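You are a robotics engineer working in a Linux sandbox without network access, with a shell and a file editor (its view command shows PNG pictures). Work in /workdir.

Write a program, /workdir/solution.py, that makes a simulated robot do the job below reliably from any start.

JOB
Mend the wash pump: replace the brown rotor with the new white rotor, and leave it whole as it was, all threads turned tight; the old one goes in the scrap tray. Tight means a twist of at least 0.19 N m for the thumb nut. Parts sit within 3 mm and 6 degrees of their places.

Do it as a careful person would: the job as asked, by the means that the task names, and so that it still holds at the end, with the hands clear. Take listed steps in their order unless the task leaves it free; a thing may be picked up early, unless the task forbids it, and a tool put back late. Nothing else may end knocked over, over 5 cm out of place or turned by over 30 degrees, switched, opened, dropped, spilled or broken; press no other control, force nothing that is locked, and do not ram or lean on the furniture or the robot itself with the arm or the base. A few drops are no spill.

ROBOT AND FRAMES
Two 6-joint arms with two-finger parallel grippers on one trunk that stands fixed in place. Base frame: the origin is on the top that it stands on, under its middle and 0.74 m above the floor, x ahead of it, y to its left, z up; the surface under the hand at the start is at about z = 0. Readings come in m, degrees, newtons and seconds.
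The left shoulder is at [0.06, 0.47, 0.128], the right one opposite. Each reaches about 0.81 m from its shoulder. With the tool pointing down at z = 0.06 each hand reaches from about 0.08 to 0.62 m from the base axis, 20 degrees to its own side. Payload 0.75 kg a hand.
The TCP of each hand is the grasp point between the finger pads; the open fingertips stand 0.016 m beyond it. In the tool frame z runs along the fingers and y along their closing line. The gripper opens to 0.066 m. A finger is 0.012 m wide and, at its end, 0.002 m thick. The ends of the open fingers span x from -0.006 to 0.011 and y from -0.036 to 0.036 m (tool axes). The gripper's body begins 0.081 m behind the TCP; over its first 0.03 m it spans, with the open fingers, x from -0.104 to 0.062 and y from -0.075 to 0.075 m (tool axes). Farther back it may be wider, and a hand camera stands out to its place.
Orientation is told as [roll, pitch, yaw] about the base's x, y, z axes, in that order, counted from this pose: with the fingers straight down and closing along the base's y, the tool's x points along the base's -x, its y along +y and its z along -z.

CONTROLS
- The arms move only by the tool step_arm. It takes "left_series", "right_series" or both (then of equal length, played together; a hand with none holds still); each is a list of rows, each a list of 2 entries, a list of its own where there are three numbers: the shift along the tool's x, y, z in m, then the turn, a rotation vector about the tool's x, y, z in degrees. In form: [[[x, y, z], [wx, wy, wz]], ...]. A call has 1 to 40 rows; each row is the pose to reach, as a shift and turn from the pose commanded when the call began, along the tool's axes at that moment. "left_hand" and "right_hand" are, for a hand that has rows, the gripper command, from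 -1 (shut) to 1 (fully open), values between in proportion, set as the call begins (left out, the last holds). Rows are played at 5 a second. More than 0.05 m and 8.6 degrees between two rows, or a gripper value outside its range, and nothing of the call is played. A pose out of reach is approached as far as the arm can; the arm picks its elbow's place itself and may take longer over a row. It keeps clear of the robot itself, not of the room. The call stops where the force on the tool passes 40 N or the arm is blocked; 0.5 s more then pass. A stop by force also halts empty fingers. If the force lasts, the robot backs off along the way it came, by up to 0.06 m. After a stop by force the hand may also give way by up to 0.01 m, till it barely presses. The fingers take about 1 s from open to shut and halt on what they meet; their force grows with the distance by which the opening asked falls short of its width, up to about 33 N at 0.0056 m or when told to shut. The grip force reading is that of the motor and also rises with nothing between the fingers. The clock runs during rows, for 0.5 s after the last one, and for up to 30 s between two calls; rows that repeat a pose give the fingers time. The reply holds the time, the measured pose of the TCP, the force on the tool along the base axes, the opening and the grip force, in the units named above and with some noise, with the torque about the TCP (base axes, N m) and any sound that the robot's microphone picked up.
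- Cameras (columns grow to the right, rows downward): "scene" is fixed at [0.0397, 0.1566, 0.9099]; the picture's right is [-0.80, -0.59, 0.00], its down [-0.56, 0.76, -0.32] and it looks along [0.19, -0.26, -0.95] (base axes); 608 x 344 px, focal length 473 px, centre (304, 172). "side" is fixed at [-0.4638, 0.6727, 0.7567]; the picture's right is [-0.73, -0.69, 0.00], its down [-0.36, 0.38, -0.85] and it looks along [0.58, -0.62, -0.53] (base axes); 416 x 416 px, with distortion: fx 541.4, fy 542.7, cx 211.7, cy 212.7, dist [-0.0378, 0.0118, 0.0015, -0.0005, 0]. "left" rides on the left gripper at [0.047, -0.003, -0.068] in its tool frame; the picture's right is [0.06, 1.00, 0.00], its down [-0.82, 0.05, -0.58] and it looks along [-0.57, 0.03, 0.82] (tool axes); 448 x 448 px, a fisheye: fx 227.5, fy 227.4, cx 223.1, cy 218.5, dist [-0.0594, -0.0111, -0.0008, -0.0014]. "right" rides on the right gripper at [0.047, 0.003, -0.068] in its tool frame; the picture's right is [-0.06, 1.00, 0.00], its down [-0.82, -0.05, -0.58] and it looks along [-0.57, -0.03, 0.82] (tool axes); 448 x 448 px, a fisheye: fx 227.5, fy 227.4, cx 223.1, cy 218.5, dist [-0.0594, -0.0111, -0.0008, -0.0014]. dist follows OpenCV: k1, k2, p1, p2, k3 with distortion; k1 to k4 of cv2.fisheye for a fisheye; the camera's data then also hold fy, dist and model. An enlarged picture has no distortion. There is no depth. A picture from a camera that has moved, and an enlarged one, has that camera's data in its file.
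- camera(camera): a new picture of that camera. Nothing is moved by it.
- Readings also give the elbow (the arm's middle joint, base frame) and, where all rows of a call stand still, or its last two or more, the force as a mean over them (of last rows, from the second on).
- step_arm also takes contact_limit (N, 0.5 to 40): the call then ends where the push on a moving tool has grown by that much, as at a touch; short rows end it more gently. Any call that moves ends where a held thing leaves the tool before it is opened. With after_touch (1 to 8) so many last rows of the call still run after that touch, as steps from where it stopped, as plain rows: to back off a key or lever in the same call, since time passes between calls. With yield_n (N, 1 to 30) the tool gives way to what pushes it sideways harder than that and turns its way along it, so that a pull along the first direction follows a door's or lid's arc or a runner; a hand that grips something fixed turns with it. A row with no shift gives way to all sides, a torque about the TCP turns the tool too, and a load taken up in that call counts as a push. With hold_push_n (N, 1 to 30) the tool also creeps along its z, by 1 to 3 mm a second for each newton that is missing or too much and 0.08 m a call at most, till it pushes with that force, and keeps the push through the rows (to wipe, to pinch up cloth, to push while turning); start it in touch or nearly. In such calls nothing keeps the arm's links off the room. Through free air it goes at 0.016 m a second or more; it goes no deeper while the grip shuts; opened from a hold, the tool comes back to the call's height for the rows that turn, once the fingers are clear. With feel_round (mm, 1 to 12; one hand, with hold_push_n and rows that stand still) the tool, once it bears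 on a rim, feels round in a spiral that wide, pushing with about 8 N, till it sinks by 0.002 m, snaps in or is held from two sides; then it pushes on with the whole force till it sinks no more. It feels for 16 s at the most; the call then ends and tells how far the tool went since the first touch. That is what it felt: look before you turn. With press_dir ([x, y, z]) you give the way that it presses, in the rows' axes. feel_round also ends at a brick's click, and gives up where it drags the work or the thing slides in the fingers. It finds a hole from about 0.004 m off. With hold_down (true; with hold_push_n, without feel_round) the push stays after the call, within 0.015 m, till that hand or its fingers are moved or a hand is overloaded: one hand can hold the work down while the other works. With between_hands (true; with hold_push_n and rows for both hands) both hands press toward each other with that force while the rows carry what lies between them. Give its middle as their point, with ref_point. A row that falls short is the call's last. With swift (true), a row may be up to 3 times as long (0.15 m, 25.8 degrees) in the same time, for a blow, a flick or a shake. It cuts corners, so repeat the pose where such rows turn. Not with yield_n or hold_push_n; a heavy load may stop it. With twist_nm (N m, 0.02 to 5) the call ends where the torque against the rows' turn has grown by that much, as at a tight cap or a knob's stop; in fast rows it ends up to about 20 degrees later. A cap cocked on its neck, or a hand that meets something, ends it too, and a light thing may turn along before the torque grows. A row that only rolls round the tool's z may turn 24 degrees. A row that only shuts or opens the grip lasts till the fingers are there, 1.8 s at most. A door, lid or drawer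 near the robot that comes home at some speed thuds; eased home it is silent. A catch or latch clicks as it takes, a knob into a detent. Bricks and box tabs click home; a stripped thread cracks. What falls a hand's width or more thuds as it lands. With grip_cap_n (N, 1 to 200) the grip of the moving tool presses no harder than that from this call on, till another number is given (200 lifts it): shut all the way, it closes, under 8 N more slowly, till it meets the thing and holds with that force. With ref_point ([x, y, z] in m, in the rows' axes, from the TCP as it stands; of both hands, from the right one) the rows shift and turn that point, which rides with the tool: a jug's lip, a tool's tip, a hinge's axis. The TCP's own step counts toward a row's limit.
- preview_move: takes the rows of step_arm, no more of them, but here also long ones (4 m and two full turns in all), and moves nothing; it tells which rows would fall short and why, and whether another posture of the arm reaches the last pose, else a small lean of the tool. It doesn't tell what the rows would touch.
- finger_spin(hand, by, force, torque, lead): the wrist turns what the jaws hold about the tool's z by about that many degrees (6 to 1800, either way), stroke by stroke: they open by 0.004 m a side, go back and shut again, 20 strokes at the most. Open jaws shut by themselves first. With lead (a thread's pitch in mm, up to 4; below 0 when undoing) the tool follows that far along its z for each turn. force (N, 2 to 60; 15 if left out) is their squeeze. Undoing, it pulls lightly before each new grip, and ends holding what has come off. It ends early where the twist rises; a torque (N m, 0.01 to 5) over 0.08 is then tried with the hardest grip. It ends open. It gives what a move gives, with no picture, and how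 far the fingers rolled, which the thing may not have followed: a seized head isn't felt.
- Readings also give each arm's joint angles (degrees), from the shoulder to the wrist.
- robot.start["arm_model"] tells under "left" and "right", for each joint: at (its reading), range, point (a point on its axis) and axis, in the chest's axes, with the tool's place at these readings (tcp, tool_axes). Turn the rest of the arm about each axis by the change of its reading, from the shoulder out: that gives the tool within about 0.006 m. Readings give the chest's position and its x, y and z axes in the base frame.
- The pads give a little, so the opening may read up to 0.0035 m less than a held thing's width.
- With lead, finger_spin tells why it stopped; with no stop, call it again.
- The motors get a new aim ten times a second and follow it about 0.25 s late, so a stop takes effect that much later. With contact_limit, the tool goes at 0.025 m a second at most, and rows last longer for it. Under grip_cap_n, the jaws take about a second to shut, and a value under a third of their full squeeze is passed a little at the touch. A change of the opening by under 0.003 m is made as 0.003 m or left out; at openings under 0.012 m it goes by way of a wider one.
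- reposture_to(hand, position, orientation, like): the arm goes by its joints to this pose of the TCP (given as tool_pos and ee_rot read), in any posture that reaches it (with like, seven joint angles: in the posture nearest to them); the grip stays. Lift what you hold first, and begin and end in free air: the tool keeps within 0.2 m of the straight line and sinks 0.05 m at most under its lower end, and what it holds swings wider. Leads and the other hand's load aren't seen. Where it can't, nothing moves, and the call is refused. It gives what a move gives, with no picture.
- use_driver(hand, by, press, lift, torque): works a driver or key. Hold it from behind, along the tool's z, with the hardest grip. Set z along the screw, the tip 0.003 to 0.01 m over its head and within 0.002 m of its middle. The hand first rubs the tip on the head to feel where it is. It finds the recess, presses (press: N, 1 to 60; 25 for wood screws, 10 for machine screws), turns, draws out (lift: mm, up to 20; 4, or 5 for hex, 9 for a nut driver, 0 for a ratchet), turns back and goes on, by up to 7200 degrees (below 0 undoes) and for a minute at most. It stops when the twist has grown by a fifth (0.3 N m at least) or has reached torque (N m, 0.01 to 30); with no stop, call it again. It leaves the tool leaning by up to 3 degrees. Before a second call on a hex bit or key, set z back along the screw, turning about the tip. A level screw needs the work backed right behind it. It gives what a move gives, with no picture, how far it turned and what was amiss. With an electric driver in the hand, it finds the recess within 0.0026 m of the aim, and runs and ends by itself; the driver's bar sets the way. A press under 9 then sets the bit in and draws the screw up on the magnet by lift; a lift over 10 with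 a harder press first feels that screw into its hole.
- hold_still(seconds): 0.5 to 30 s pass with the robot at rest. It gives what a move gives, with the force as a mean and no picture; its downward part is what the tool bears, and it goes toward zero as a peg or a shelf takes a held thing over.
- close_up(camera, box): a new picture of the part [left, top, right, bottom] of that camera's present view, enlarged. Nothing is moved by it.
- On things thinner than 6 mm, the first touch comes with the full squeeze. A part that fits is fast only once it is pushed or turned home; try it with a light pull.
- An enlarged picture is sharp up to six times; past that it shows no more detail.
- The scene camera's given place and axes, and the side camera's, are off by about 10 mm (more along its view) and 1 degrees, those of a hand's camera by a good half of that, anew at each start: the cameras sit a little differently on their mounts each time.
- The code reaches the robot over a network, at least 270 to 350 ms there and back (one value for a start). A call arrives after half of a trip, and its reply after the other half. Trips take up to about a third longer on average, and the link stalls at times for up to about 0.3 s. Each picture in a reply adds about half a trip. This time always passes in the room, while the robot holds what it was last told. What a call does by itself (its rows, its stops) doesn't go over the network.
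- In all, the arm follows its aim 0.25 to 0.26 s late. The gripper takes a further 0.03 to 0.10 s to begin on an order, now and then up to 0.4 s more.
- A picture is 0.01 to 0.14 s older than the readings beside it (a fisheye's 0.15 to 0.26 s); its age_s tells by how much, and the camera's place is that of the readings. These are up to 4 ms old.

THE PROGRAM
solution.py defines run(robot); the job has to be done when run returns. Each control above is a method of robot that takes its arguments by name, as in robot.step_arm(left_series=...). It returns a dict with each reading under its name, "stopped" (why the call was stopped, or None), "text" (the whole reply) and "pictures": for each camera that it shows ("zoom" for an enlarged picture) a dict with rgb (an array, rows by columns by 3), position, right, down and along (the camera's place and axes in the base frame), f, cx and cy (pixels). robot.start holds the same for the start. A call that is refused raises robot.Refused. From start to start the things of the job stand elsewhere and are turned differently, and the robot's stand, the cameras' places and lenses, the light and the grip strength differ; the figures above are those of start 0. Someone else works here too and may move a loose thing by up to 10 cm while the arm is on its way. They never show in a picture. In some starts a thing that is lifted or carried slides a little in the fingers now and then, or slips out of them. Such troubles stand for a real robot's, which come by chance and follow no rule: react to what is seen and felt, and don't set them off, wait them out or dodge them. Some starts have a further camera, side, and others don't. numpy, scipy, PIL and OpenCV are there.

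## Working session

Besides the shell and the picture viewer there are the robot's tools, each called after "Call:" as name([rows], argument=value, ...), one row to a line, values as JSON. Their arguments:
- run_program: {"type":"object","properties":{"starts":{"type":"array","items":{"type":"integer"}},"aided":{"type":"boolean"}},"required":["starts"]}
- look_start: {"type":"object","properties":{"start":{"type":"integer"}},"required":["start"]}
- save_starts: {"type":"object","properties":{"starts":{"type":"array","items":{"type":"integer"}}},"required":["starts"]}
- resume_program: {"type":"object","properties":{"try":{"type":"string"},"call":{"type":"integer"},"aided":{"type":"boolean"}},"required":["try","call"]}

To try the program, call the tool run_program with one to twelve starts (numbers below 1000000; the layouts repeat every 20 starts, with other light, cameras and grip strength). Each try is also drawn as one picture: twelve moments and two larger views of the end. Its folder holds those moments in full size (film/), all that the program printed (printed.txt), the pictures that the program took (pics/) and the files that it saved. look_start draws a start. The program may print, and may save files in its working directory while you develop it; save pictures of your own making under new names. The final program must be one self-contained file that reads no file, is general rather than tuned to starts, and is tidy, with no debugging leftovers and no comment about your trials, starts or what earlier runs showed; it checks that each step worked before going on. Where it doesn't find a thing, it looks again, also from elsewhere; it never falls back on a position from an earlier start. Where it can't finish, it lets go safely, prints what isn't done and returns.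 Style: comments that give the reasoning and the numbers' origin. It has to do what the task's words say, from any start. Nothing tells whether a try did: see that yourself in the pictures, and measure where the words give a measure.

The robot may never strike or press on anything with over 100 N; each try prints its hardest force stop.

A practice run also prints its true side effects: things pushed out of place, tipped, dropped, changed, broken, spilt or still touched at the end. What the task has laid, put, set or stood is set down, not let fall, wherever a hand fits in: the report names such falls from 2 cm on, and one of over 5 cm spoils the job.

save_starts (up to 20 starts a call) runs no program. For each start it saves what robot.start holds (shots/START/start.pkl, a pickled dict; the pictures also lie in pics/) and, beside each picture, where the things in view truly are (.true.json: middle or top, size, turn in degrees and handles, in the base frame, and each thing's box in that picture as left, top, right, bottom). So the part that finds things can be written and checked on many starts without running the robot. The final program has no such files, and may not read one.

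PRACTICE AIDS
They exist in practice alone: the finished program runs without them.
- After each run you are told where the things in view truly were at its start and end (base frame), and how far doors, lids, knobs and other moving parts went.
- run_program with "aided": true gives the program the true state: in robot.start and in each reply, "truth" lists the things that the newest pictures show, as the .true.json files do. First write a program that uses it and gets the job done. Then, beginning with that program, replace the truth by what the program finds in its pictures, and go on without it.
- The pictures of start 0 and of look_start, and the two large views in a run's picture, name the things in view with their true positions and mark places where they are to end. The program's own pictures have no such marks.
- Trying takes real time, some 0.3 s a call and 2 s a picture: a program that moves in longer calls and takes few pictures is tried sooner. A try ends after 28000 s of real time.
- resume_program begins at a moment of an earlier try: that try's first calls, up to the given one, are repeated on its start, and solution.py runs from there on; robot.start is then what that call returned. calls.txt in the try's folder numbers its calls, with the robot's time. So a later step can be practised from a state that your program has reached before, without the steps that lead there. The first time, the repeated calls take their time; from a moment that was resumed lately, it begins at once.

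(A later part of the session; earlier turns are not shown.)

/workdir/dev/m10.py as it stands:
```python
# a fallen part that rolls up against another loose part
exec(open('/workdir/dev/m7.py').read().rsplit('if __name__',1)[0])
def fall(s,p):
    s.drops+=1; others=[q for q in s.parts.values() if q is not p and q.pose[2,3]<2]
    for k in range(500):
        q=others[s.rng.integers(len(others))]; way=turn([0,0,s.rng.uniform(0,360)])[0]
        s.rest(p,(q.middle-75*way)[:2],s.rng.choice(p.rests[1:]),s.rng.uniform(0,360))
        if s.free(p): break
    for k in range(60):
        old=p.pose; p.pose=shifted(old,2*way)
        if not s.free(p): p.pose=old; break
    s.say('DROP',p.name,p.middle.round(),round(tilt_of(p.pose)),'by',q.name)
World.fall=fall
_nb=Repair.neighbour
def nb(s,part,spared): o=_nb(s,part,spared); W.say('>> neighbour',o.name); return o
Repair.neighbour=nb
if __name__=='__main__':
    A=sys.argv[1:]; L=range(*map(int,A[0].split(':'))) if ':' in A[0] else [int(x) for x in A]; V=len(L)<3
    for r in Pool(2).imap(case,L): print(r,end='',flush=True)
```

```bash
cd /workdir && cat src/50_bench.py src/60_job.py
```

```text
# ---------------------------------------------------------------------------
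# What stands where on the bench.
# ---------------------------------------------------------------------------

# The bench is mapped in cells, over all that the arms reach.
CELL = 4.0
CORNER = np.array([-200.0, -560.0])
GRID = np.dstack([*np.meshgrid(CORNER[0] + CELL * np.arange(230), CORNER[1] + CELL * np.arange(281), indexing="ij"),
                  np.zeros((230, 281))])


def disc(radius):
    size = int(np.ceil(radius / CELL))
    return (np.hypot(*np.mgrid[-size:size + 1, -size:size + 1]) <= radius / CELL).astype(np.uint8)


def despeckled(plan):
    return cv2.morphologyEx(plan.astype(np.uint8), cv2.MORPH_OPEN, np.ones((2, 2), np.uint8))


def mean_within(image, radius):
    return cv2.filter2D(image, -1, disc(radius) / np.float32(disc(radius).sum()))


def plan_of(picture, tint, height):
    """Where a colour lies, as a plan of the bench, for things at a height or a plan of heights."""
    values, seen = picture.read(picture.tint(tint), GRID + np.multiply.outer(height, UP))
    return values * seen


def find_pump(picture):
    """The plate's pose from its colours alone: the red coil with the long yellow label beside it.

    Each mark is a colour, points in the plate's frame, and whether they have that colour or must not have it.
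    """
    marks = [("yellow", [(-67, y, 8) for y in np.arange(-46, 47, 4.0)], 1),
             ("yellow", [(-67, y, 8) for y in (-66, -60, 60, 66)] + [(-86, y, 0) for y in (-40, -20, 0, 20, 40)], -1),
             ("red", [(x, y, 42) for x in (-48, -42, -36) for y in (-17, -13, 13, 17)], 1),   # beside its lettering
             ("red", [(x, y, 42) for x in (-58, -42) for y in (-27, 27)] + [(-62, 0, 42)], -1)]
    places = GRID[mean_within(plan_of(picture, "red", 42), 20) > 0.1] * (1, 1, 0)
    if not len(places):
        return None
    places = places[np.argsort(np.hypot(places[:, 0] - 250, places[:, 1]))[:1500]]   # those best in reach
    tints, coil = {name: picture.tint(name) for name in ("yellow", "red")}, np.array([-42.0, 0, 0])
    yaws = np.arange(-180, 180, 3.0)
    scores = np.ones((len(yaws), len(places)))
    for row, yaw in zip(scores, yaws):
        for name, points, sign in marks:
            values, seen = picture.read(tints[name], places[:, None] + (points - coil) @ turn([0, 0, yaw]).T)
            row *= (values * seen).mean(1) if sign > 0 else 1 - (values * seen).mean(1)
    if scores.max() < 0.35:
        return None
    first = np.unravel_index(np.argmax(scores), scores.shape)
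    turned = (yaws - yaws[first[0]] + 180) % 360 - 180
    near = (np.abs(turned)[:, None] < 15) & (np.linalg.norm(places - places[first[1]], axis=1) < 15)
    rows, columns = np.nonzero(near & (scores > 0.85 * scores.max()))   # the peak is flat, so take its middle
    return upright(places[columns].mean(0), yaws[first[0]] + turned[rows].mean()) @ pose(-coil)


def find_tray(picture):
    """The middle of the tray's floor, if all of it shows: the tray is the one large yellow thing, 150 x 110 mm."""
    yellow = cv2.morphologyEx((plan_of(picture, "yellow", 25) > 0.5).astype(np.uint8), cv2.MORPH_CLOSE, disc(10))
    for contour in cv2.findContours(yellow, cv2.RETR_EXTERNAL, cv2.CHAIN_APPROX_SIMPLE)[0]:
        (column, row), sides, _ = cv2.minAreaRect(contour)
        filled = cv2.contourArea(contour) > 0.8 * np.prod(sides)
        if filled and np.abs(CELL * (np.sort(sides) + 1) - (110, 150)).max() < 20:
            return np.r_[CORNER + CELL * np.array([row, column]), 4.0]
    return None


def find_leaflet(picture):
    """The leaflet's pose, from the bright paper along its foot and its sides. It faces the robot."""
    slope = np.array([np.sin(np.radians(27)), 0, np.cos(np.radians(27))])
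    rim = np.array([(0, y, 0) for y in np.arange(-200, 201, 20)]
                   + [up * slope + (0, y, 0) for up in np.arange(15, 200, 30) for y in (-210, 210)])
    inward = np.array([slope if point[2] == 0 else (0, -np.sign(point[1]), 0) for point in rim])
    light = np.log(cv2.GaussianBlur(picture.mixes[..., LIGHT], (0, 0), 1.0) + 0.05)
    places = GRID[115:205, 80:222].reshape(-1, 3)
    best, most = None, 0.3
    for yaw in np.arange(-30, 30.1, 1.5):
        (paper, seen), (bench, _) = (picture.read(light, places[:, None] + (rim + step * inward) @ turn([0, 0, yaw]).T)
                                     for step in (6, -6))
        scores = np.where(seen, np.clip((paper - bench) / 0.2, -1, 1), 0).mean(1)
        if scores.max() > most:
            best, most = upright(places[np.argmax(scores)], yaw), scores.max()
    return best


def spots_like(picture, part, tops):
    """Places where a patch of a part's colour and size lies on the bench or the pump, the likeliest first."""
    heights, radius = tops + part.heart, part.solids[0][4]
    plan = plan_of(picture, part.tints[0], heights)
    inner = mean_within(cv2.morphologyEx(plan, cv2.MORPH_CLOSE, disc(radius / 2)), 0.8 * radius)
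    ring = np.rint(circle((0, 0, 0), (part.span + 14) / CELL, 1, count=12)[:, :2]).astype(int)
    ground = np.max([plan_of(picture, "grey", heights), plan_of(picture, "yellow", heights), tops > 0], 0)
    ground = mean_within(ground * (1 - plan), 5)
    scores = cv2.GaussianBlur(inner * np.mean([np.roll(ground, step, (0, 1)) for step in ring], 0) ** 2, (0, 0), 1.0)
    peaks = (scores == cv2.dilate(scores, disc(2 * radius))) & (scores > 0.08) & (inner > 0.2)
    spots = GRID[peaks] + np.outer(heights[peaks], UP)
    far = 0 if part.lost_at is None else np.linalg.norm((spots - part.lost_at)[:, :2], axis=1)
    return spots[np.argsort(-scores[peaks] / (1 + (far / 200) ** 2))]   # a fallen part is likelier to be near


def likely_poses(picture, part, spot, supports):
    """The few distinct poses whose silhouettes best cover a part's colours in an enlarged picture.

    The part is tried in every attitude, along the ray to the spot, resting at each height of supports.
    """
    size, reach = picture.size // 4, 14
    colours = np.dstack([cv2.resize(picture.tint(name), size, interpolation=cv2.INTER_AREA) for name in part.tints])
    clear = picture.clear(picture.rays(4 * np.dstack(np.meshgrid(*map(np.arange, size))) + 1.5))
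    target = np.pad((2 * colours - 1) * clear[..., None], [(reach, reach)] * 2 + [(0, 0)])
    inks = np.resize(np.eye(len(part.tints)), (len(part.solids), len(part.tints))).tolist()
    skin, eye, camera = part.skin() - part.heart * UP, picture.pose[:3, 3], inverse(picture.pose)
    trials = []
    for axes in part.attitudes():
        for height in supports - (skin @ axes[2]).min():
            trial = camera @ pose(eye + (spot - eye) * (height - eye[2]) / (spot - eye)[2], axes)
            rims, shape = carry(trial, skin).reshape(len(inks), -1, 3), np.zeros_like(colours)
            for k in np.argsort(-np.linalg.norm(rims.mean(1), axis=1)):   # the nearest solid is drawn last
                hull = cv2.convexHull(np.int32(4 * (picture.pixels(rims[k]) - 1.5)))
                cv2.fillConvexPoly(shape, hull, inks[k], shift=4)
            _, score, _, shift = cv2.minMaxLoc(cv2.matchTemplate(target, shape, cv2.TM_CCORR))
            trials.append((score, trial, 4.0 * (np.array(shift) - reach)))
    poses = []
    for _, trial, shift in sorted(trials, key=lambda trial: -trial[0]):
        place = length(trial[:3, 3]) * picture.rays(picture.pixels(trial[:3, 3]) + shift)
        poses.append(picture.pose @ pose(place, trial[:3, :3]) @ pose(-part.heart * UP))
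    # Silhouettes say little about tilt, so the best of each way to rest on a flat top are always given.
    groups = [poses] + [[guess for guess in poses if abs(tilt_of(guess) - tilt) < 1] for tilt in part.rests]
    return [guesses[k] for guesses in groups for k in part.distinct(guesses, 5)]


class Bench:
    """The things whose shapes are known, and a map of whatever else is in the way."""

    def __init__(self, things):
        self.things = things
        self.bare, self.clutter = np.zeros((2, *GRID.shape[:2]), bool)
        self.heights = np.zeros(GRID.shape[:2])

    def known(self, ignore=()):
        return [thing for thing in self.things if thing.pose is not None and thing not in ignore]

    def hides(self, points, eye, ignore=(), margin=1.0):
        covered = np.zeros(len(points), bool)
        for thing in self.known(ignore):
            local = carry(inverse(thing.pose), np.vstack([eye, points]))
            solids = [(*spine, radius + margin, low, high) for *spine, radius, low, high in thing.solids]
            covered |= hidden(local[1:], local[0], solids)
        return covered

    def tops(self, ignore):
        """A plan of the heights of the things on which a part could come to lie."""
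        tops = np.zeros(GRID.shape[:2], np.float32)
        for thing in self.known(ignore):
            near = np.linalg.norm(GRID - thing.pose[:3, 3] * (1, 1, 0), axis=-1) < thing.span
            for height in range(6, 120, 4):
                inside = distances(carry(inverse(thing.pose), GRID[near] + height * UP), thing.solids) < 0
                tops[near] = np.maximum(tops[near], inside * (height + 2))
        return tops

    def survey(self, picture):
        """Map what a wide picture shows within some 50 degrees of straight down."""
        eye = picture.pose[:3, 3]
        sharp, soft = (cv2.GaussianBlur(picture.mixes[..., LIGHT], (0, 0), blur) for blur in (0.8, 2.5))
        plain, seen = picture.read(picture.tint("grey") * (np.abs(sharp - soft) < 0.06), GRID)
        seen &= np.linalg.norm(GRID - eye, axis=-1) < 1.6 * eye[2]
        shown = ~self.hides(GRID[seen], eye, margin=5)
        self.bare[seen], self.clutter[seen] = shown & (plain[seen] > 0.5), shown & (plain[seen] <= 0.5)
        # The tray and the block, the only other things about, are 30 mm high. Small patches are shadows.
        _, patches, sizes, _ = cv2.connectedComponentsWithStats(despeckled(self.clutter))
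        self.heights = 30.0 * (patches > 0) * (sizes[patches, cv2.CC_STAT_AREA] * CELL ** 2 > 600)

    def room(self, arm, tool, width, ignore=(), load=None):
        """The least gap between a hand, with its forearm and the points of its load, and everything else.

        Only the fingers' shape is known exactly, so the camera and the body count as 8 larger.
        """
        local = hand_points(width)
        points, pads = carry(tool, local), np.where(local[:, 2] < -55, 8.0, 0.0)
        wrist = carry(tool, (0, 0, -170))
        forearm = np.linspace(wrist, np.r_[arm.shoulder[:2], wrist[2]], 40)[:24]
        points, pads = np.vstack([points, forearm]), np.r_[pads, np.full(len(forearm), 55.0)]
        if load is not None:
            points, pads = np.vstack([points, carry(tool, load)]), np.r_[pads, np.zeros(len(load))]
        cells = np.clip(np.rint((points[:, :2] - CORNER) / CELL).astype(int), 0, np.array(GRID.shape[:2]) - 1)
        gaps = points[:, 2] - self.heights[cells[:, 0], cells[:, 1]]
        for thing in self.known(ignore):
            near = np.linalg.norm(points[:, :2] - thing.pose[:2, 3], axis=1) < thing.span + 80
            if near.any():
                gaps[near] = np.minimum(gaps[near], distances(carry(inverse(thing.pose), points[near]), thing.solids))
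        return (gaps - pads).min()

    def free_places(self, part, near, margin):
        """Places of bare bench with a margin round a part, the nearest first. The map's clutter includes shadows."""
        free = CELL * cv2.distanceTransform(1 - despeckled(~self.bare), cv2.DIST_L2, 3)
        places = GRID[::4, ::4][free[::4, ::4] > part.span + 0.4 * margin]
        for thing in self.known([part]):
            places = places[distances(carry(inverse(thing.pose), places + 5 * UP), thing.solids) > part.span + margin]
        return places[np.argsort(np.linalg.norm(places[:, :2] - near[:2], axis=1))]


# ---------------------------------------------------------------------------
# Looking and moving about.
# ---------------------------------------------------------------------------

SPINS = [0] + [sign * spin for spin in range(15, 181, 15) for sign in (1, -1)][:-1]
LEANS = (0, 12, 24, -12, 35, -24)
SLANT = 47   # any farther from upright, and the hand's camera or body meets the bench
ROOM = 4.0   # the gap that is enough for a careful move; a quick one keeps four times that


def raised(tool, by):
    return shifted(tool, by * UP)


def box_about(place, half):
    return np.asarray(place) + half * np.array([[x, y, 0] for x in (-1, 1) for y in (-1, 1)])


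class Crew:
    """Both arms and what they know of the bench. One arm works while the other waits at its side."""

    def __init__(self, robot):
        self.link = Link(robot)
        self.left, self.right = Arm(self.link, "left"), Arm(self.link, "right")
        self.plate, self.motor = Plate("plate"), Motor("motor")
        self.mast, self.leaflet = Mast("mast", np.eye(4)), Leaflet("leaflet")
        self.tall = [self.mast, self.leaflet, self.left.foot, self.right.foot]   # no part comes to lie on these
        self.bench = Bench([self.plate, self.motor, *self.tall])
        self.working = None

    # --- moving ---

    def room(self, arm, tool, width=None, ignore=(), loaded=True):
        """The hand's least gap at a pose. A lost part may lie on any low thing, so then high poses count as better."""
        width, load = width or arm.width, carry(arm.held.grip, arm.held.skin()) if arm.held and loaded else None
        room = self.bench.room(arm, tool, width, [arm.held, *ignore], load)
        for part in self.bench.things:
            if part.pose is None and part.lost_at is not None:
                lower = raised(tool, -max(60, 1.5 * part.height))
                room = min(room, max(-2, self.bench.room(arm, lower, width, [arm.held, *self.tall], load)))
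        return room

    def choose(self, arm, tools, width=None, ignore=(), lift=0.0, enough=ROOM):
        """The first of some poses that is in reach and has room, or else the roomiest; and its room.

        With lift, the pose must be in reach that much higher too, and have room to back out and to go on rising.
        """
        best, most = None, -np.inf
        for tool in tools:
            ways_out = [raised(tool, up) for up in (lift / 2, lift, lift + 70)]
            ways_out += [tool @ pose((0, 0, -back)) for back in (25, 70)]
            room = np.inf
            for tried in [tool] + (ways_out if lift else []):
                room = min(room, self.room(arm, tried, width, ignore, loaded=False))
                if room <= most + 0.5:
                    break
            else:
                if arm.reaches(tool) and (not lift or arm.reaches(raised(tool, lift))):
                    best, most = tool, room
                    if room >= enough:
                        break
        return best, most

    def tightest(self, arm, route):
        """The least room along a route. Going straight up or down, as onto a part, is not judged."""
        least = np.inf
        for start, end in zip(route, route[1:]):
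            way, turned = gap(end, start)[:3], abs(arm.wound(end) - arm.wound(start))
            if length(way[:2]) > 2 or turned > 2 or length(start[:3, 2] - end[:3, 2]) > 0.05:
                shares = np.linspace(0, 1, 2 + int(max(length(way) / 12, turned / 8)))
                least = min(least, *(self.room(arm, arm.between(start, end, share)) for share in shares))
        return least

    def way_up(self, arm, tool, height, nearer, unwound):
        """A route from a pose up to a height and nearer the shoulder. Under the mast, it goes sideways first."""
        def above(height, nearer=0, unwound=False):
            place, axes = np.r_[tool[:2, 3], max(height, tool[2, 3])], tool[:3, :3]
            if unwound:
                axes = swing(-UP, tool[:3, 2]) @ pointing_down(place, arm.outward(place))[:3, :3]
            inward = unit((arm.shoulder - place) * (1, 1, 0))
            tools = (pose(place + step * inward, axes) for step in range(nearer, 300, 20))
            return next(filter(arm.reaches, tools), None)

        middles = [[above(min(height, 130)), above(height)]]   # at 130 the fingertips are over the studs
        middles += [[above(low), above(low, nearer)] for low in (130, 0) if nearer]
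        top = above(height, nearer, unwound)
        routes = [[corner for corner in (tool, *middle, top) if corner is not None] for middle in middles]
        return max(routes, key=partial(self.tightest, arm)) if nearer else routes[0]

    def travel(self, arm, target):
        """Go up, across and down, no higher than needed; round the mast, nearer the shoulder and unwound."""
        start, best, most = arm.tool, None, -np.inf
        wanted = min(4 * ROOM, max(ROOM, min(self.room(arm, raised(tool, 60)) for tool in (start, target)) - 2))
        for detour, extra in product(((0, False), (0, True), (60, True), (140, True)), (0, 25, 50, 80, 120, 170)):
            height = max(start[2, 3], target[2, 3]) + extra
            out, back = (self.way_up(arm, tool, height, *detour) for tool in (start, target))
            room = self.tightest(arm, out + back[::-1])
            if room > most + 1:
                best, most = out + back[::-1], room
            if room >= wanted:
                break
        if most < -ROOM:
            raise Trouble(f"the {arm.side} arm has no clear way")
        corners = [start]
        for tool, after in zip(best[1:], best[2:]):
            if length(gap(tool, corners[-1])) + length(gap(after, tool)) > length(gap(after, corners[-1])) + 1:
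                corners.append(tool)
        arm.move(*corners[1:], target)

    def rest_pose(self, arm):
        """Straight ahead of the shoulder, out of the other arm's way and the fixed camera's view."""
        return pointing_down((arm.shoulder[0] + 240, arm.shoulder[1], 240))

    def use(self, arm):
        """Make an arm the working one."""
        if self.working not in (None, arm):
            self.travel(self.working, self.rest_pose(self.working))
        self.working = arm
        if not arm.learnt:
            self.calibrate(arm)
        return arm

    def look_at(self, arm, place, height=150.0, aside=35.0, spin=0):
        """Bring the camera over a place: a little short of it, so that the sides of things show too."""
        def tools(distance):
            for lean in LEANS:
                for offset in SPINS[:13] if lean else SPINS:
                    ahead = turn([0, 0, arm.outward(place) + spin + offset])
                    axes = ahead @ turn([0, -lean, 0]) @ FINGERS_DOWN
                    eye = place + ahead @ turn([0, -lean, 0]) @ (-aside, 0, distance)
                    yield pose(eye - axes @ arm.mount()[:3, 3], axes)

        for extra in (0, 35, 70, 110):
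            tool, room = self.choose(arm, tools(height + extra), enough=4 * ROOM)
            if room >= 0:
                break
        else:
            raise Trouble(f"the {arm.side} hand cannot get over a place to look at it")
        if not arm.held:
            arm.fingers(66)
        self.travel(arm, tool)

    # --- looking ---

    def fit(self, arm, picture, thing, guess, slack, reach=0, depths=(0,)):
        """Fit a thing's outline, less what the fingers and the other things hide of it."""
        def outline(view):
            eye = inverse(view)[:3, 3]
            rows = thing.outline(eye)
            rows = rows[~behind_fingers(carry(arm.mount() @ view, np.vstack([eye, rows[:, :3]])), arm.width)]
            in_room = carry(guess, np.vstack([eye, rows[:, :3]]))
            return rows[~self.bench.hides(in_room[1:], in_room[0], [thing, self.plate], 0.5)]

        fit = best_fit(picture, outline, inverse(picture.pose) @ guess, slack, reach, depths, thing.rough)
        fit.pose = picture.pose @ thing.refined(picture, fit.view)
        return fit

    def sight(self, arm, thing, slack, reach=25, depths=(0,)):
        """Look closely at a thing where it should be, and note where it is. Tells whether it is there."""
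        picture = arm.picture(carry(thing.pose, thing.skin(5)))
        fit = self.fit(arm, picture, thing, thing.pose, slack, reach, depths)
        if fit.share < 0.5 or fit.count < 15:
            return False
        thing.pose = fit.pose
        return True

    def see_plate(self, arm, guess=None):
        """Correct the arm's idea of its pose by the plate. Tells whether the plate was seen well."""
        guess = self.plate.pose if guess is None else guess
        picture = arm.picture(carry(guess, box_about((0, 0, 8), 78)))
        fit = self.fit(arm, picture, self.plate, guess, [15, 15, 15, 4, 4, 4], 60, (0, -10, 10, -20, 20))
        if fit.share < 0.6 or fit.count < 50:
            return False
        arm.learn(picture, self.plate, fit)
        return True

    def see_pump(self, arm):
        """Correct the arm by the plate, then see where the motor has moved within its play."""
        self.see_plate(arm)
        self.sight(arm, self.motor, [0.7, 0.7, 0.1, 0.05, 0.05, 0.8], 0)

    def survey(self, arm):
        picture = arm.picture()
        self.bench.survey(picture)
        return picture

    def scene_pictures(self):
        """The fixed camera's whole view, then an enlargement of the bench between the arms."""
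        data = self.link.call("camera", camera="scene")["pictures"]["scene"]
        grey = bench_grey(data["rgb"])
        whole = Picture(data, grey)
        if self.leaflet.pose is None:
            self.leaflet.pose = find_leaflet(whole)
        yield whole
        corners = whole.pixels(carry(inverse(whole.pose), box_about((220, 50, 0), 200)))
        box = np.clip([corners.min(0), corners.max(0)], 0, whole.size).astype(int).ravel().tolist()
        yield Picture(self.link.call("close_up", camera="scene", box=box)["pictures"]["zoom"], grey)

    def nearer_arm(self, place):
        return min((self.left, self.right), key=lambda arm: length(arm.shoulder - place))

    def overlook(self, arm, place):
        """A wide picture from on high, taken as near a place as the arm gets with ease."""
        away = (place - arm.shoulder) * (1, 1, 0)
        self.look_at(arm, arm.shoulder * (1, 1, 0) + unit(away) * np.clip(length(away), 220, 510), 330, 0)
        return self.survey(arm)

    def wide_pictures(self):
        """Ever more views of the bench: the working hand's, the fixed camera's, then both hands' from on high."""
        if self.working:
            yield self.survey(self.working)
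            self.travel(self.working, self.rest_pose(self.working))
        yield from self.scene_pictures()
        for x, y in ((250, 200), (250, -200), (280, 20), (80, 230), (80, -230), (350, 400)):   # each shows some 500
            place = np.array([x, y, 0])
            arm = self.nearer_arm(place)
            if self.plate.pose is not None:
                self.use(arm)
            elif self.working:
                self.travel(self.working, self.rest_pose(self.working))
            self.working = arm
            yield self.overlook(arm, place)

    def set_up(self):
        """Move the arms out of the fixed camera's view and find the pump, which fixes the frame."""
        for arm in (self.left, self.right):
            arm.fingers(66)
            arm.move(shifted(self.rest_pose(arm), max(0.0, arm.tool[2, 3] - 240) * UP), self.rest_pose(arm))
        for picture in self.wide_pictures():
            self.plate.pose = self.motor.pose = find_pump(picture)
            if self.plate.pose is not None:
                return
        raise Trouble("the pump is nowhere to be seen")

    def calibrate(self, arm):
        """Find where the camera sits on the hand, then learn the arm's errors from views of the plate."""
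        for turned in (0, 60, -60, 120):
            self.travel(arm, self.rest_pose(arm) @ upright((0, 0, 0), turned))
            picture = arm.picture(carry(arm.tool, [(x, y, TIP - 5) for x in (-15, 20) for y in (-50, 50)]))
            fit = best_fit(picture, lambda view: finger_outline(arm.width), inverse(arm.told_mount),
                           [8, 8, 8, 0.5, 0.5, 0.5], 60, (0, -8, 8, -16, 16))
            if fit.share > 0.75:
                arm.finger_mount = inverse(fit.view)
                break
        else:
            raise Trouble(f"the {arm.side} camera does not show the fingers")
        views = 0   # four that differ in height and spin tell the errors apart; the last two are spares
        for view in ((290, 40, 0), (230, 110, 0), (240, 10, 70), (240, 10, -70), (300, 80, 40), (200, 40, 0)):
            if views < 4:
                self.look_at(arm, self.plate.pose[:3, 3], *view)
                views += self.see_plate(arm, None if arm.learnt else find_pump(arm.picture()))
                if arm.learnt:
                    self.survey(arm)
        if views < 2:
            raise Trouble(f"the {arm.side} camera does not show the pump's plate")
        self.mast.pose = pose(np.mean([each.errors[8:11] for each in (self.left, self.right) if each.learnt], axis=0))
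        for each in (self.left, self.right):
            each.foot.pose = pose((each.shoulder if each.learnt else carry(self.mast.pose, each.shoulder)) * (1, 1, 0))
```

```bash
cd /workdir && cat dev/res.py; cat dev/b.sh; cat dev/m11.py; ls runs | tail -30; ps aux | grep python | head
```

```text
# res.py RUNDIR STEP [CALL] -> dev/resume.py ; prints the call number
import pickle,sys,base64,zlib
S,F=pickle.load(open(sys.argv[1]+'/snaps.pkl','rb')); i,call,text=[s for s in S if s[0]==int(sys.argv[2])][0]
F['pictures']={k:{**v,'rgb':v['rgb'][::4,::4]} for k,v in F['pictures'].items()}
pack=lambda o:f"pickle.loads(zlib.decompress(base64.b64decode('{base64.b64encode(zlib.compress(pickle.dumps(o))).decode()}')))"
since=[]
if len(sys.argv)>3:
    LOG=pickle.load(open(sys.argv[1]+'/log.pkl','rb')); off=S[0][1]
    since=[(k,{a:b for a,b in r.items() if a not in('pictures','text','truth','note')}) for name,k,r in LOG[call-off+1:int(sys.argv[3])-off+1] if name=='step_arm']; call=int(sys.argv[3])
open('/workdir/dev/resume.py','w').write(f"\nRESUME=({i},'{text}')\nOFFSET={call}\nFIRST={pack(F)}\nSINCE={pack(since)}\n")
print('call',call)
cd /workdir; (cat src/*.py; echo "TRACE='calibrate find identify plan_righting lift park seat scrap back_off'.split()"; cat dev/rig3.py $1 $2) > solution.py; python -c "import ast;ast.parse(open('solution.py').read())"
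# a fallen part that rolls up against an arm's foot
exec(open('/workdir/dev/m7.py').read().rsplit('if __name__',1)[0])
def fall(s,p):
    s.drops+=1
    for k in range(500):
        y=s.rng.choice([470,-470]); b=-np.sign(y)*s.rng.uniform(5,105); way=-turn([0,0,b])[:,0]
        s.rest(p,(np.array([60,y,0])-170*way)[:2],s.rng.choice(p.rests[1:2]*3+p.rests),s.rng.uniform(0,360))
        if s.free(p): break
    for k in range(160):
        old=p.pose; p.pose=shifted(old,0.5*way)
        if not s.free(p): p.pose=old; break
    s.say('DROP',p.name,p.middle.round(),'tilt',round(tilt_of(p.pose)),'top out',round(np.degrees(np.arccos(-p.pose[:3,2]@way))),'r',round(length(p.middle[:2]-(60,y))))
World.fall=fall
if __name__=='__main__':
    A=sys.argv[1:]; L=range(*map(int,A[0].split(':'))) if ':' in A[0] else [int(x) for x in A]; V=len(L)<3
    for r in Pool(2).imap(case,L): print(r,end='',flush=True)
022_start99
023_start201
023_start203
023_start206
023_start208
023_start209
023_start210
023_start211
023_start214
023_start215
023_start217
023_start218
023_start219
024_start210
025_start210
026_start210
027_start100
027_start101
027_start102
027_start103
027_start104
027_start105
027_start106
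027_start107
027_start108
027_start109
027_start110
027_start111
028_start0
029_start0
agent    12733  0.0  0.0   4320  2676 ?        S    04:18   0:00 grep python
```

```bash
cd /workdir && export OMP_NUM_THREADS=1 && awk 'length>120{print FILENAME": "FNR}' src/*.py; time timeout 570 python dev/mock.py 0 1 2>&1 | tail -30
```

```text
== (0, 100, 0.0) ok calls 460 cpu 32
== (1, 101, 0.0) ok calls 462 cpu 31
== (2, 102, 0.0) ok calls 459 cpu 32
== (3, 103, 0.0) ok calls 462 cpu 33
== (4, 104, 0.0) ok calls 455 cpu 31
== (5, 105, 0.0) ok calls 459 cpu 44
== (6, 106, 0.0) ok calls 461 cpu 30
== (7, 107, 0.0) ok calls 466 cpu 40
== (8, 108, 0.0) ok calls 458 cpu 29
== (9, 109, 0.0) ok calls 471 cpu 29
== (10, 110, 0.0) ok calls 467 cpu 39
== (11, 111, 0.0) ok calls 459 cpu 28
== (12, 112, 0.0) ok calls 461 cpu 29
== (13, 113, 0.0) ok calls 457 cpu 28
== (14, 114, 0.0) ok calls 461 cpu 35
== (15, 115, 0.0) ok calls 458 cpu 28
== (16, 116, 0.0) ok calls 469 cpu 41
== (17, 117, 0.0) ok calls 460 cpu 36
== (18, 118, 0.0) ok calls 457 cpu 27
== (19, 119, 0.0) ok calls 457 cpu 36
real	5m36.343s
user	10m56.662s
sys	0m0.420s
```

```bash
cd /workdir && cat src/40_arm.py
```

```text
# ---------------------------------------------------------------------------
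# The arms.
# ---------------------------------------------------------------------------

class Trouble(Exception):
    """A step has not worked."""


class Slip(Trouble):
    """A part has left the fingers. That comes by chance, so it is no reason to give up."""


TROUBLES = (Trouble, ValueError, cv2.error)   # a fit that breaks down on an odd picture is worth another try too


class Link:
    """The robot's calls, with the newest readings kept."""

    def __init__(self, robot):
        self.robot, self.readings = robot, robot.start

    def call(self, name, **arguments):
        try:
            reply = getattr(self.robot, name)(**arguments)
        except self.robot.Refused as refusal:
            raise Trouble(f"the robot has refused a call: {refusal}") from None
        if "left_tool_pos" in reply:
            self.readings = reply
        return reply


class Chain:
    """The arm as its motors report it. The third of the seven joints is a dummy."""

    JOINTS = [0, 1, 3, 4, 5, 6]

    def __init__(self, start, side):
        model, chest = start["arm_model"][side], 1000 * np.array(start["chest position"])
        self.at = np.array(model["at"])[self.JOINTS]
        self.range = np.array(model["range"])[self.JOINTS]
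        self.points = 1000 * np.array(model["point"])[self.JOINTS] + chest
        self.axes = unit(np.array(model["axis"])[self.JOINTS])
        self.home = pose(1000 * np.array(model["tcp"]) + chest, turn(turn_vector(np.array(model["tool_axes"]).T)))

    def solve(self, angles):
        """The tool's pose, and its shift and turn per degree of each joint."""
        link, points, axes = np.eye(4), [], []
        for point, axis, angle in zip(self.points, self.axes, angles - self.at):
            points.append(carry(link, point))
            axes.append(link[:3, :3] @ axis)
            spin = turn(axis * angle)
            link = link @ pose(point - spin @ point, spin)
        tool = link @ self.home
        return tool, np.vstack([np.radians(np.cross(axes, tool[:3, 3] - np.array(points))).T, np.array(axes).T])

    def angles_for(self, target, angles, tool_at=None):
        """Joint angles near the given ones that bring the tool to target, and the miss that is left."""
        for _ in range(30):
            tool, slopes = self.solve(angles)
            miss = gap(target, tool_at(angles) if tool_at else tool)
            if length(miss) < 0.003:
                break
            step = np.linalg.solve(slopes.T @ slopes + 0.002 * np.eye(6), slopes.T @ miss)
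            angles = np.clip(angles + step * min(1, 25 / np.abs(step).max()), *self.range.T)
        return angles, length(miss)


# How far each joint's command can change before friction lets it move (degrees).
DEAD_BAND = np.array([0.45, 0.8, -0.85, 0.25, 0.35, 0.4])
# A shake that dies away from twice the dead band leaves each joint in its middle.
WIGGLE = np.linspace(2.0, 0.55, 22) * (-1) ** np.arange(22)

# What is not known of an arm at first, one standard deviation: six joint offsets,
# the sag at shoulder and elbow, where it stands, how its camera sits about the
# fingertips, and a last trim that holds only near the newest picture.
DOUBTS = np.array([2.5, 0.6, 0.6, 3, 2, 2.5, 0.4, 0.3, 25, 25, 1.5,
                   0.3, 0.3, 0.4, 0.4, 0.4, 0.15, 0.5, 0.5, 0.5, 0.12, 0.12, 0.12])
TRIM = slice(17, 23)


class Arm:
    """One arm. Its poses are true ones, in the frame that the pump's plate fixes.

    The motors' readings are off by millimetres and degrees, but smoothly so. A
    Kalman filter learns the errors from each picture of the plate, and between
    pictures the corrected readings are good to a few tenths of a millimetre.
    """

    def __init__(self, link, side):
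        self.link, self.side = link, side
        self.chain = Chain(link.robot.start, side)
        first = link.robot.start["pictures"][side]
        self.grey = bench_grey(first["rgb"])
        self.lens = Picture(first, self.grey)
        self.told_mount = inverse(self.reported()) @ self.lens.told
        self.finger_mount = self.told_mount
        self.errors, self.covariance = np.zeros(len(DOUBTS)), np.diag(DOUBTS ** 2)
        self.aim = self.reported()   # the commanded pose, from which rows are counted
        self.droop = np.zeros(6)     # what to add to the joints' command so that they arrive
        self.drag = []               # the wrist's torque readings after turning freely: its own friction
        self.held, self.held_width = None, 0.0
        self.learnt = False
        self.foot = Foot("foot", pose(self.shoulder * (1, 1, 0)))

    # --- readings ---

    def reading(self, name):
        return self.link.readings[f"{self.side}_{name}"]

    def reported(self):
        axes = Rotation.from_euler("xyz", self.reading("ee_rot"), degrees=True).as_matrix()
        return pose(1000 * np.array(self.reading("tool_pos")), axes @ FINGERS_DOWN)

    def angles(self, reported=None):
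        rounded = np.array(self.reading("joint angles"))[Chain.JOINTS]
        return self.chain.angles_for(self.reported() if reported is None else reported, rounded)[0]

    @property
    def width(self):
        return 1000 * self.reading("width")

    @property
    def has_lost(self):
        """Whether the fingers have shut farther than a part that only turns in them would let them."""
        return self.held is not None and self.width < self.held_width - 7

    @property
    def tool(self):
        return self.tool_at(self.angles())

    @property
    def shoulder(self):
        return self.chain.points[1] + self.errors[8:11]

    # --- the true arm ---

    def tool_at(self, angles, errors=None):
        """The tool's true pose at joint readings."""
        errors = self.errors if errors is None else errors
        levers = self.chain.solve(angles)[1][2, 1:3] / 6   # about 1 at the usual reach
        tool = self.chain.solve(angles + errors[:6] + np.r_[0, errors[6:8] * levers, 0, 0, 0])[0]
        return bridged(shifted(tool, errors[8:11]), errors[TRIM])

    def mount(self, errors=None):
        """The camera's pose in the tool's frame."""
        errors = self.errors if errors is None else errors
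        return pose((0, 0, TIP)) @ nudge(errors[11:17]) @ pose((0, 0, -TIP)) @ self.finger_mount

    def outward(self, place):
        """The bearing of a place from the shoulder: at that yaw the wrist is in the middle of its range."""
        return np.degrees(np.arctan2(place[1] - self.shoulder[1], place[0] - self.shoulder[0]))

    def wound(self, tool):
        """A tool's yaw, counted so that it never jumps within the wrist's range."""
        middle = self.outward(tool[:3, 3])
        return (yaw_of(swing(tool[:3, 2], -UP) @ tool[:3, :3]) - middle + 180) % 360 - 180 + middle

    def angles_for(self, target):
        """Joint angles for a true pose."""
        swung = self.outward(target[:3, 3]) - self.outward(self.chain.home[:3, 3])
        seed = self.chain.at.copy()
        seed[0] += swung / self.chain.axes[0, 2]
        seed[5] += (self.wound(target) - yaw_of(self.chain.home) - swung) / np.sign(self.chain.axes[5, 2])
        angles, miss = self.chain.angles_for(target, seed, self.tool_at)
        if miss > 0.1:
            raise Trouble(f"a place is out of the {self.side} arm's reach")
        return angles

    def reaches(self, target):
        """Whether a pose can be taken with elbow and wrist well bent and every joint off its stops.

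        By the arm's model the wrist lies 200 behind the TCP and gets 606 from the shoulder at most.
        Nearer than 200, the hand meets the arm's own base.
        """
        wrist = length(carry(target, (0, 0, -200)) - self.shoulder)
        if not 200 < wrist < 592 or abs(self.wound(target) - self.outward(target[:3, 3])) > 158:
            return False
        try:
            angles = self.angles_for(target)
        except Trouble:
            return False
        return angles[4] > 15 and np.abs(angles[:, None] - self.chain.range).min() > 6

    def learn(self, picture, plate, fit):
        """Update the errors from a fit of the plate, whose pose is known."""
        self.errors[TRIM] = 0
        self.covariance[TRIM, :] = self.covariance[:, TRIM] = 0
        self.covariance[TRIM, TRIM] = np.diag(DOUBTS[TRIM] ** 2)

        def miss(errors):
            camera = self.tool_at(picture.angles, errors) @ self.mount(errors)
            return six_of(inverse(fit.view) @ inverse(camera) @ plate.pose)

        noise = 2 * fit.covariance + np.diag([0.05, 0.05, 0.1, 0.03, 0.03, 0.03]) ** 2
        errors = self.errors
        for _ in range(3):
            now = miss(errors)
            slopes = np.stack([(miss(errors + 0.01 * e) - now) / 0.01 for e in np.eye(len(errors))], 1)
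            gain = self.covariance @ slopes.T @ np.linalg.inv(slopes @ self.covariance @ slopes.T + noise)
            errors = self.errors - gain @ (now + slopes @ (self.errors - errors))
        self.errors, self.covariance = errors, self.covariance - gain @ slopes @ self.covariance
        self.learnt = True

    # --- the hand's camera ---

    def picture(self, points=None):
        """The whole fisheye view, or an enlargement that just holds the points."""
        if points is None:
            data = self.link.call("camera", camera=self.side)["pictures"][self.side]
            self.grey = bench_grey(data["rgb"])
        else:
            box = self.box_for(carry(inverse(self.tool @ self.mount()), points))
            data = self.link.call("close_up", camera=self.side, box=box)["pictures"]["zoom"]
        picture = Picture(data, self.grey)
        picture.angles = self.angles(picture.told @ inverse(self.told_mount))
        picture.pose, picture.hand = self.tool_at(picture.angles) @ self.mount(), (self.mount(), self.width)
        return picture

    def box_for(self, points):
        """The fisheye box whose undistorted enlargement spans points in the camera's frame."""
        flat = np.clip(points[:, :2] / np.maximum(points[:, 2:], 1), -1.45, 1.45)
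        middle, half = (flat.max(0) + flat.min(0)) / 2, max(np.ptp(flat, axis=0).max() / 2, 0.16)
        wanted = np.clip([middle - half, middle + half], -1.45, 1.45)
        box = self.lens.pixels(np.c_[wanted, [1, 1]])
        for _ in range(15):
            rim = np.stack(np.meshgrid(*np.linspace(*box, 5).T), -1).reshape(-1, 2)
            rays = self.lens.rays(rim)
            flat = rays[:, :2] / rays[:, 2:]
            spanned = np.array([flat.min(0), flat.max(0)])
            box += 0.5 * self.lens.focal * (np.arctan(wanted) - np.arctan(spanned))
        box[1] = np.maximum(box[1], box[0] + 20)
        return [int(v) for v in np.clip(np.rint(box), 0, self.lens.size).ravel()]

    # --- moves ---

    def send(self, rows, **options):
        """Play rows of shift and turn, 5 a second. Tells why the call was stopped, if it was."""
        series = [[(row[:3] / 1000).tolist(), row[3:].tolist()] for row in rows]
        reply = self.link.call("step_arm", **{f"{self.side}_series": series}, **options)
        self.aim = self.aim @ nudge(rows[-1])
        if reply["stopped"]:
            self.aim = self.reported()
        elif "out of reach" in reply["text"]:   # then the robot's command has stayed behind as well
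            self.aim = self.chain.solve(self.angles() + self.droop)[0]
        if self.held:
            self.held.pose = self.tool @ self.held.grip
        return reply["stopped"]

    def play(self, commands):
        """Send commanded poses as rows. Any stop is a trouble."""
        stopped = self.send([six_of(inverse(self.aim) @ command) for command in commands])
        if self.has_lost:
            raise Slip(f"the {self.held.name} has slipped out of the fingers")
        if stopped:
            raise Trouble(f"the {self.side} arm was stopped: {stopped}")

    def between(self, start, end, share):
        """A pose on the straight way; yaw and lean are blended apart, so that the wrist stays in its range."""
        leans = np.array([turn_vector(swing(-UP, tool[:3, 2])) for tool in (start, end)])
        weights = np.array([1 - share, share])
        level = pointing_down(weights @ [start[:3, 3], end[:3, 3]], weights @ [self.wound(start), self.wound(end)])
        return bridged(level, np.r_[0, 0, 0, weights @ leans])

    def move(self, *targets, speed=130.0, spin=38.0):
        """Go through true poses in straight lines, to within the friction's few millimetres.

        The speeds are per second, and keep a row well under its limits of 50 mm and 8.6 degrees.
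        """
        commands, last = [], self.aim
        for target in targets:
            end = self.chain.solve(self.angles_for(target) + self.droop)[0]
            tenths = [self.between(last, end, share) for share in np.linspace(0, 1, 11)]
            steps = map(gap, tenths[1:], tenths)
            seconds = 10 * max(max(length(step[:3]) / speed, length(step[3:]) / spin) for step in steps)
            count = int(5 * seconds) + 1
            commands += [self.between(last, end, share) for share in np.arange(1, count + 1) / count] + [end]
            last = end
        for first in range(0, len(commands), 20):   # 20 rows turn by less than half a turn
            self.play(commands[first:first + 20])
        if length(gap(last, self.reported())[:3]) > 40:
            raise Trouble(f"the {self.side} arm has not got where it was sent")

    def shake_to(self, target):
        """Go to a near pose with a dying shake, which undoes the joints' friction. Tells what each joint lacks."""
        angles = self.angles_for(target)
        start = self.chain.angles_for(self.aim, self.angles())[0]
        end = angles + self.droop
        shares = np.minimum(1, np.arange(1, len(WIGGLE) + 2) / 8)
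        commands = [self.chain.solve(start + share * (end - start) + shake * DEAD_BAND)[0]
                    for share, shake in zip(shares, np.r_[WIGGLE, 0])]
        self.play(commands)
        return angles - self.angles()

    def glide(self, target, speed=20.0):
        """A short straight move with the friction made up for: good to about a millimetre sideways."""
        angles = self.angles_for(target)
        start, end = self.chain.angles_for(self.aim, self.angles())[0], angles + self.droop
        way = length(self.chain.solve(end)[0][:3, 3] - self.aim[:3, 3])
        count = int(np.clip(2 * np.ceil(2.5 * way / speed), 4, 38))
        lead = 0.45 * np.abs(DEAD_BAND) * np.clip((end - start) / 0.15, -1, 1)
        path = [start + (end - start) * (k + 1) / count + lead + 0.7 * (-1) ** k * DEAD_BAND for k in range(count)]
        self.play([self.chain.solve(joints)[0] for joints in path + [end]])

    def settle(self, target, within=0.8, height=2.0, point=(0, 0, TIP)):
        """Bring a point of the tool to its place in free air, learning the droop on the way."""
        if length(gap(target, self.tool)) > 15:
            self.move(target)
        for attempt in range(7):
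            self.droop += (0.7 if attempt == 0 else 0.45) * self.shake_to(target)
            miss = carry(target, point) - carry(self.tool, point)
            if length(miss[:2]) < within * (1 + 0.1 * attempt) and abs(miss[2]) < height * (1 + 0.1 * attempt):
                break

    def jaws(self, width):
        """The argument that sets the opening; 0 shuts the fingers on what they meet, with about 33 N."""
        return {f"{self.side}_hand": float(np.clip(width / 33 - 1, -1, 1))}

    def fingers(self, width):
        """Set the opening and give the fingers their second. The gripper makes no change of under 3."""
        if width == 0 or abs(width - self.width) > 3:
            self.send(np.zeros((6, 6)), **self.jaws(width))

    def roll(self, by, pace, width=None, rise=0.0, **options):
        """Turn the wrist alone, counterclockwise from above, by pace degrees a row; first set the fingers if asked."""
        shares = np.linspace(0, 1, int(np.ceil(abs(by) / pace)) + 1)[1:]
        if width is not None:
            shares, options = np.r_[np.zeros(4), shares], {**options, **self.jaws(width)}
        return self.send([share * np.array([0, 0, -rise, 0, 0, -by]) for share in shares], **options)
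```

```bash
cd /workdir && export OMP_NUM_THREADS=1 && sh dev/b.sh && (nohup python dev/m10.py 0:40 > /tmp/m10.txt 2>&1 &)
```

```text
(no output)
```

Call:
run_program(starts=[105])

```text
start 105: the program ran to its end; ended at 1552 s after 535 calls; force stops 0; side effects: none; picture: runs/030_start105/film.png
truly, at the start (base frame, m): pump motor middle [0.256, 0.08, 0.055], turned -90.0 degrees; white rotor middle [0.209, -0.045, 0.023], turned -46.0 degrees; pump housing middle [0.286, 0.08, 0.086], turned -90.0 degrees; thumb nut middle [0.27, 0.132, 0.097], turned -90.0 degrees; thumb nut middle [0.27, 0.028, 0.097], turned -90.0 degrees; scrap top [0.31, -0.131, 0.004], turned -95.0 degrees; scrap tray middle [0.31, -0.131, 0.015], turned -95.0 degrees; leaflet middle [0.559, -0.042, 0.133], turned -100.0 degrees
truly, at the end (base frame, m): pump motor middle [0.256, 0.08, 0.055], turned -91.0 degrees; white rotor middle [0.27, 0.079, 0.055], turned -49.0 degrees; pump housing middle [0.287, 0.079, 0.086], turned -91.0 degrees; thumb nut middle [0.271, 0.132, 0.097], turned 92.0 degrees; thumb nut middle [0.269, 0.028, 0.097], turned -155.0 degrees; brown rotor middle [0.307, -0.132, 0.027], turned -105.0 degrees; scrap top [0.31, -0.131, 0.004], turned -95.0 degrees; scrap tray middle [0.31, -0.131, 0.015], turned -95.0 degrees
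The pump is mended; twist on the nuts: 0.39 N m and 0.37 N m
real 1817 cpu 74
```

```bash
cd /workdir; cat /tmp/m10.txt | cut -c1-220 | tail -60; ls runs/030_start105; grep -v "^ *$" runs/030_start105/notes.txt | cut -c1-200 | grep -n -i -E "slip|trouble|again|back_off|slide|righting" | head -40
```

```text
1 ok cpu 30 2 DROP housing [156. 237.  28.] 0 by second thumb nut [('l', 29, 0)]
2 ok cpu 14 2 DROP white rotor [135. 337.  15.] 75 by diffuser ring [('l', 19, 74), ('l', 34, 38)]
3 FAIL cpu 31 2 DROP brown rotor [93. 86. 15.] 75 by white rotor ['slide True']
      36 set brown rotor [111.  50.  15.] 75 -> 75
      63 >> the brown rotor is nowhere to be seen; trying again
      87 >> the brown rotor is nowhere to be seen; trying again
      111 STOP the brown rotor is nowhere to be seen
4 ok cpu 49 2 DROP brown rotor [399. 202.  15.] 75 by white rotor [('l', 46, 90), ('r', 34, 82), ('r', 34, 66)]
      !! hit bench park>set_down -6.1
5 ok cpu 18 2 DROP brown rotor [169. 250.  23.] 180 by diffuser ring [('l', 34, 134), ('r', 34, 46)]
6 ok cpu 30 2 DROP housing [236. 287.  29.] 90 by second thumb nut [('l', 29, 46)]
7 ok cpu 7 2 DROP white rotor [328. 274.  15.] 75 by diffuser ring [('l', 34, 50)]
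8 ok cpu 11 2 DROP brown rotor [165. 364.  15.] 75 by diffuser ring [('l', 34, 82), ('r', 34, 38)]
9 ok cpu 6 2 DROP housing [192. 244.  28.] 0 by second thumb nut [('l', 29, 0)]
10 ok cpu 16 2 DROP brown rotor [301. 264.  23.] 180 by diffuser ring [('l', 34, 134), ('r', 34, 54)]
11 ok cpu 15 2 DROP first thumb nut [393. 129.   7.] 180 by white rotor [('l', 24, 150), ('l', 24, 46)]
12 ok cpu 20 2 DROP diffuser ring [ 54. 175.  23.] 90 by housing [('l', 25, 90), ('l', 46, 94), ('l', 46, 46)]
      !! hit bench park>set_down>release -5.1
      !! hit motor take>straddle>travel -5.3
      !! hit motor take>straddle -9.3
13 ok cpu 10 2 DROP white rotor [201. 369.  23.] 180 by housing [('l', 34, 158), ('l', 34, 38)]
14 ok cpu 19 2 DROP first thumb nut [ 92. -58.   7.] 180 by white rotor [('l', 24, 134), ('l', 24, 46)]
      !! hit white rotor take>lift -5.6
15 ok cpu 14 2 DROP white rotor [168. 250.  23.] 180 by diffuser ring [('l', 34, 134), ('l', 34, 38)]
16 ok cpu 18 2 DROP diffuser ring [342. 213.  13.] 180 by housing [('l', 46, 150), ('l', 46, 50)]
17 ok cpu 14 2 DROP brown rotor [162. 323.  23.] 180 by diffuser ring [('l', 34, 146), ('r', 34, 50)]
18 ok cpu 13 2 DROP white rotor [327. 383.  23.] 180 by housing [('l', 34, 134), ('l', 34, 42)]
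19 ok cpu 8 2 DROP diffuser ring [208. 348.  23.] 90 by housing [('l', 46, 82)]
20 ok cpu 7 2 DROP white rotor [284. 233.  15.] 75 by diffuser ring [('l', 34, 62)]
21 ok cpu 14 2 DROP second thumb nut [236. 177.   7.] 180 by first thumb nut [('l', 24, 134), ('l', 24, 46)]
22 ok cpu 25 2 DROP brown rotor [260. 215.  23.] 180 by second thumb nut [('l', 34, 154), ('r', 34, 142), ('r', 34, 42)]
23 ok cpu 13 2 DROP first thumb nut [102.  41.  12.] 90 by white rotor [('l', 24, 78)]
      !! hit mast take>straddle -6.9
      !! hit second thumb nut take>straddle -6.3
      !! hit white rotor take>straddle -4.9
      !! hit white rotor take>grasp -6.7
      !! hit mast take>lift -7.3
      !! hit second thumb nut take>lift -4.5
      !! hit white rotor take>lift -6.4
24 ok cpu 32 2 DROP housing [252. 243.  29.] 90 by second thumb nut [('l', 29, 58)]
25 ok cpu 8 2 DROP diffuser ring [317. 256.  23.] 90 by housing [('l', 46, 66)]
26 ok cpu 7 2 DROP white rotor [275. 275.  15.] 75 by diffuser ring [('l', 34, 46)]
27 ok cpu 23 2 DROP first thumb nut [  75. -131.   12.] 90 by white rotor [('r', 24, 46)]
      !! hit white rotor take>lift -5.3
28 ok cpu 14 2 DROP diffuser ring [322. 270.  13.] 180 by housing [('l', 46, 166), ('l', 46, 46)]
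29 ok cpu 17 2 DROP white rotor [289. 174.  15.] 75 by diffuser ring [('l', 46, 90), ('l', 34, 38)]
30 ok cpu 26 2 DROP first thumb nut [ 67. -45.   7.] 180 by white rotor [('r', 24, 134), ('l', 24, 46)]
      !! hit white rotor take>straddle>travel -4.5
      !! hit white rotor take>grasp -5.8
      !! hit white rotor take>lift -6.9
31 ok cpu 12 2 DROP diffuser ring [312. 326.  13.] 180 by housing [('l', 46, 134), ('l', 46, 46)]
32 ok cpu 8 2 DROP white rotor [310. 210.  15.] 75 by diffuser ring [('l', 34, 50)]
33 ok cpu 18 2 DROP white rotor [349. 207.  15.] 75 by diffuser ring [('l', 46, 90), ('l', 34, 38)]
34 ok cpu 14 2 DROP first thumb nut [115. -59.   7.] 180 by white rotor [('l', 24, 174), ('l', 24, 46)]
35 ok cpu 16 2 DROP first thumb nut [136.  86.   7.] 180 by white rotor [('l', 24, 134), ('l', 24, 46)]
36 ok cpu 29 2 DROP housing [194. 264.  29.] 90 by second thumb nut [('l', 29, 50)]
37 ok cpu 14 2 DROP first thumb nut [ 184. -152.    7.] 180 by white rotor [('r', 24, 134), ('l', 24, 86)]
38 ok cpu 19 2 DROP second thumb nut [184. 329.  12.] 90 by first thumb nut [('l', 14, 90), ('l', 24, 58)]
      !! hit bench park>set_down>release -5.6
39 ok cpu 14 2 DROP white rotor [352. 214.  23.] 180 by diffuser ring [('l', 34, 142), ('l', 34, 38)]
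calls.txt
film
film.png
log.pkl
notes.txt
pics
printed.txt
snaps.pkl
solution.py
```

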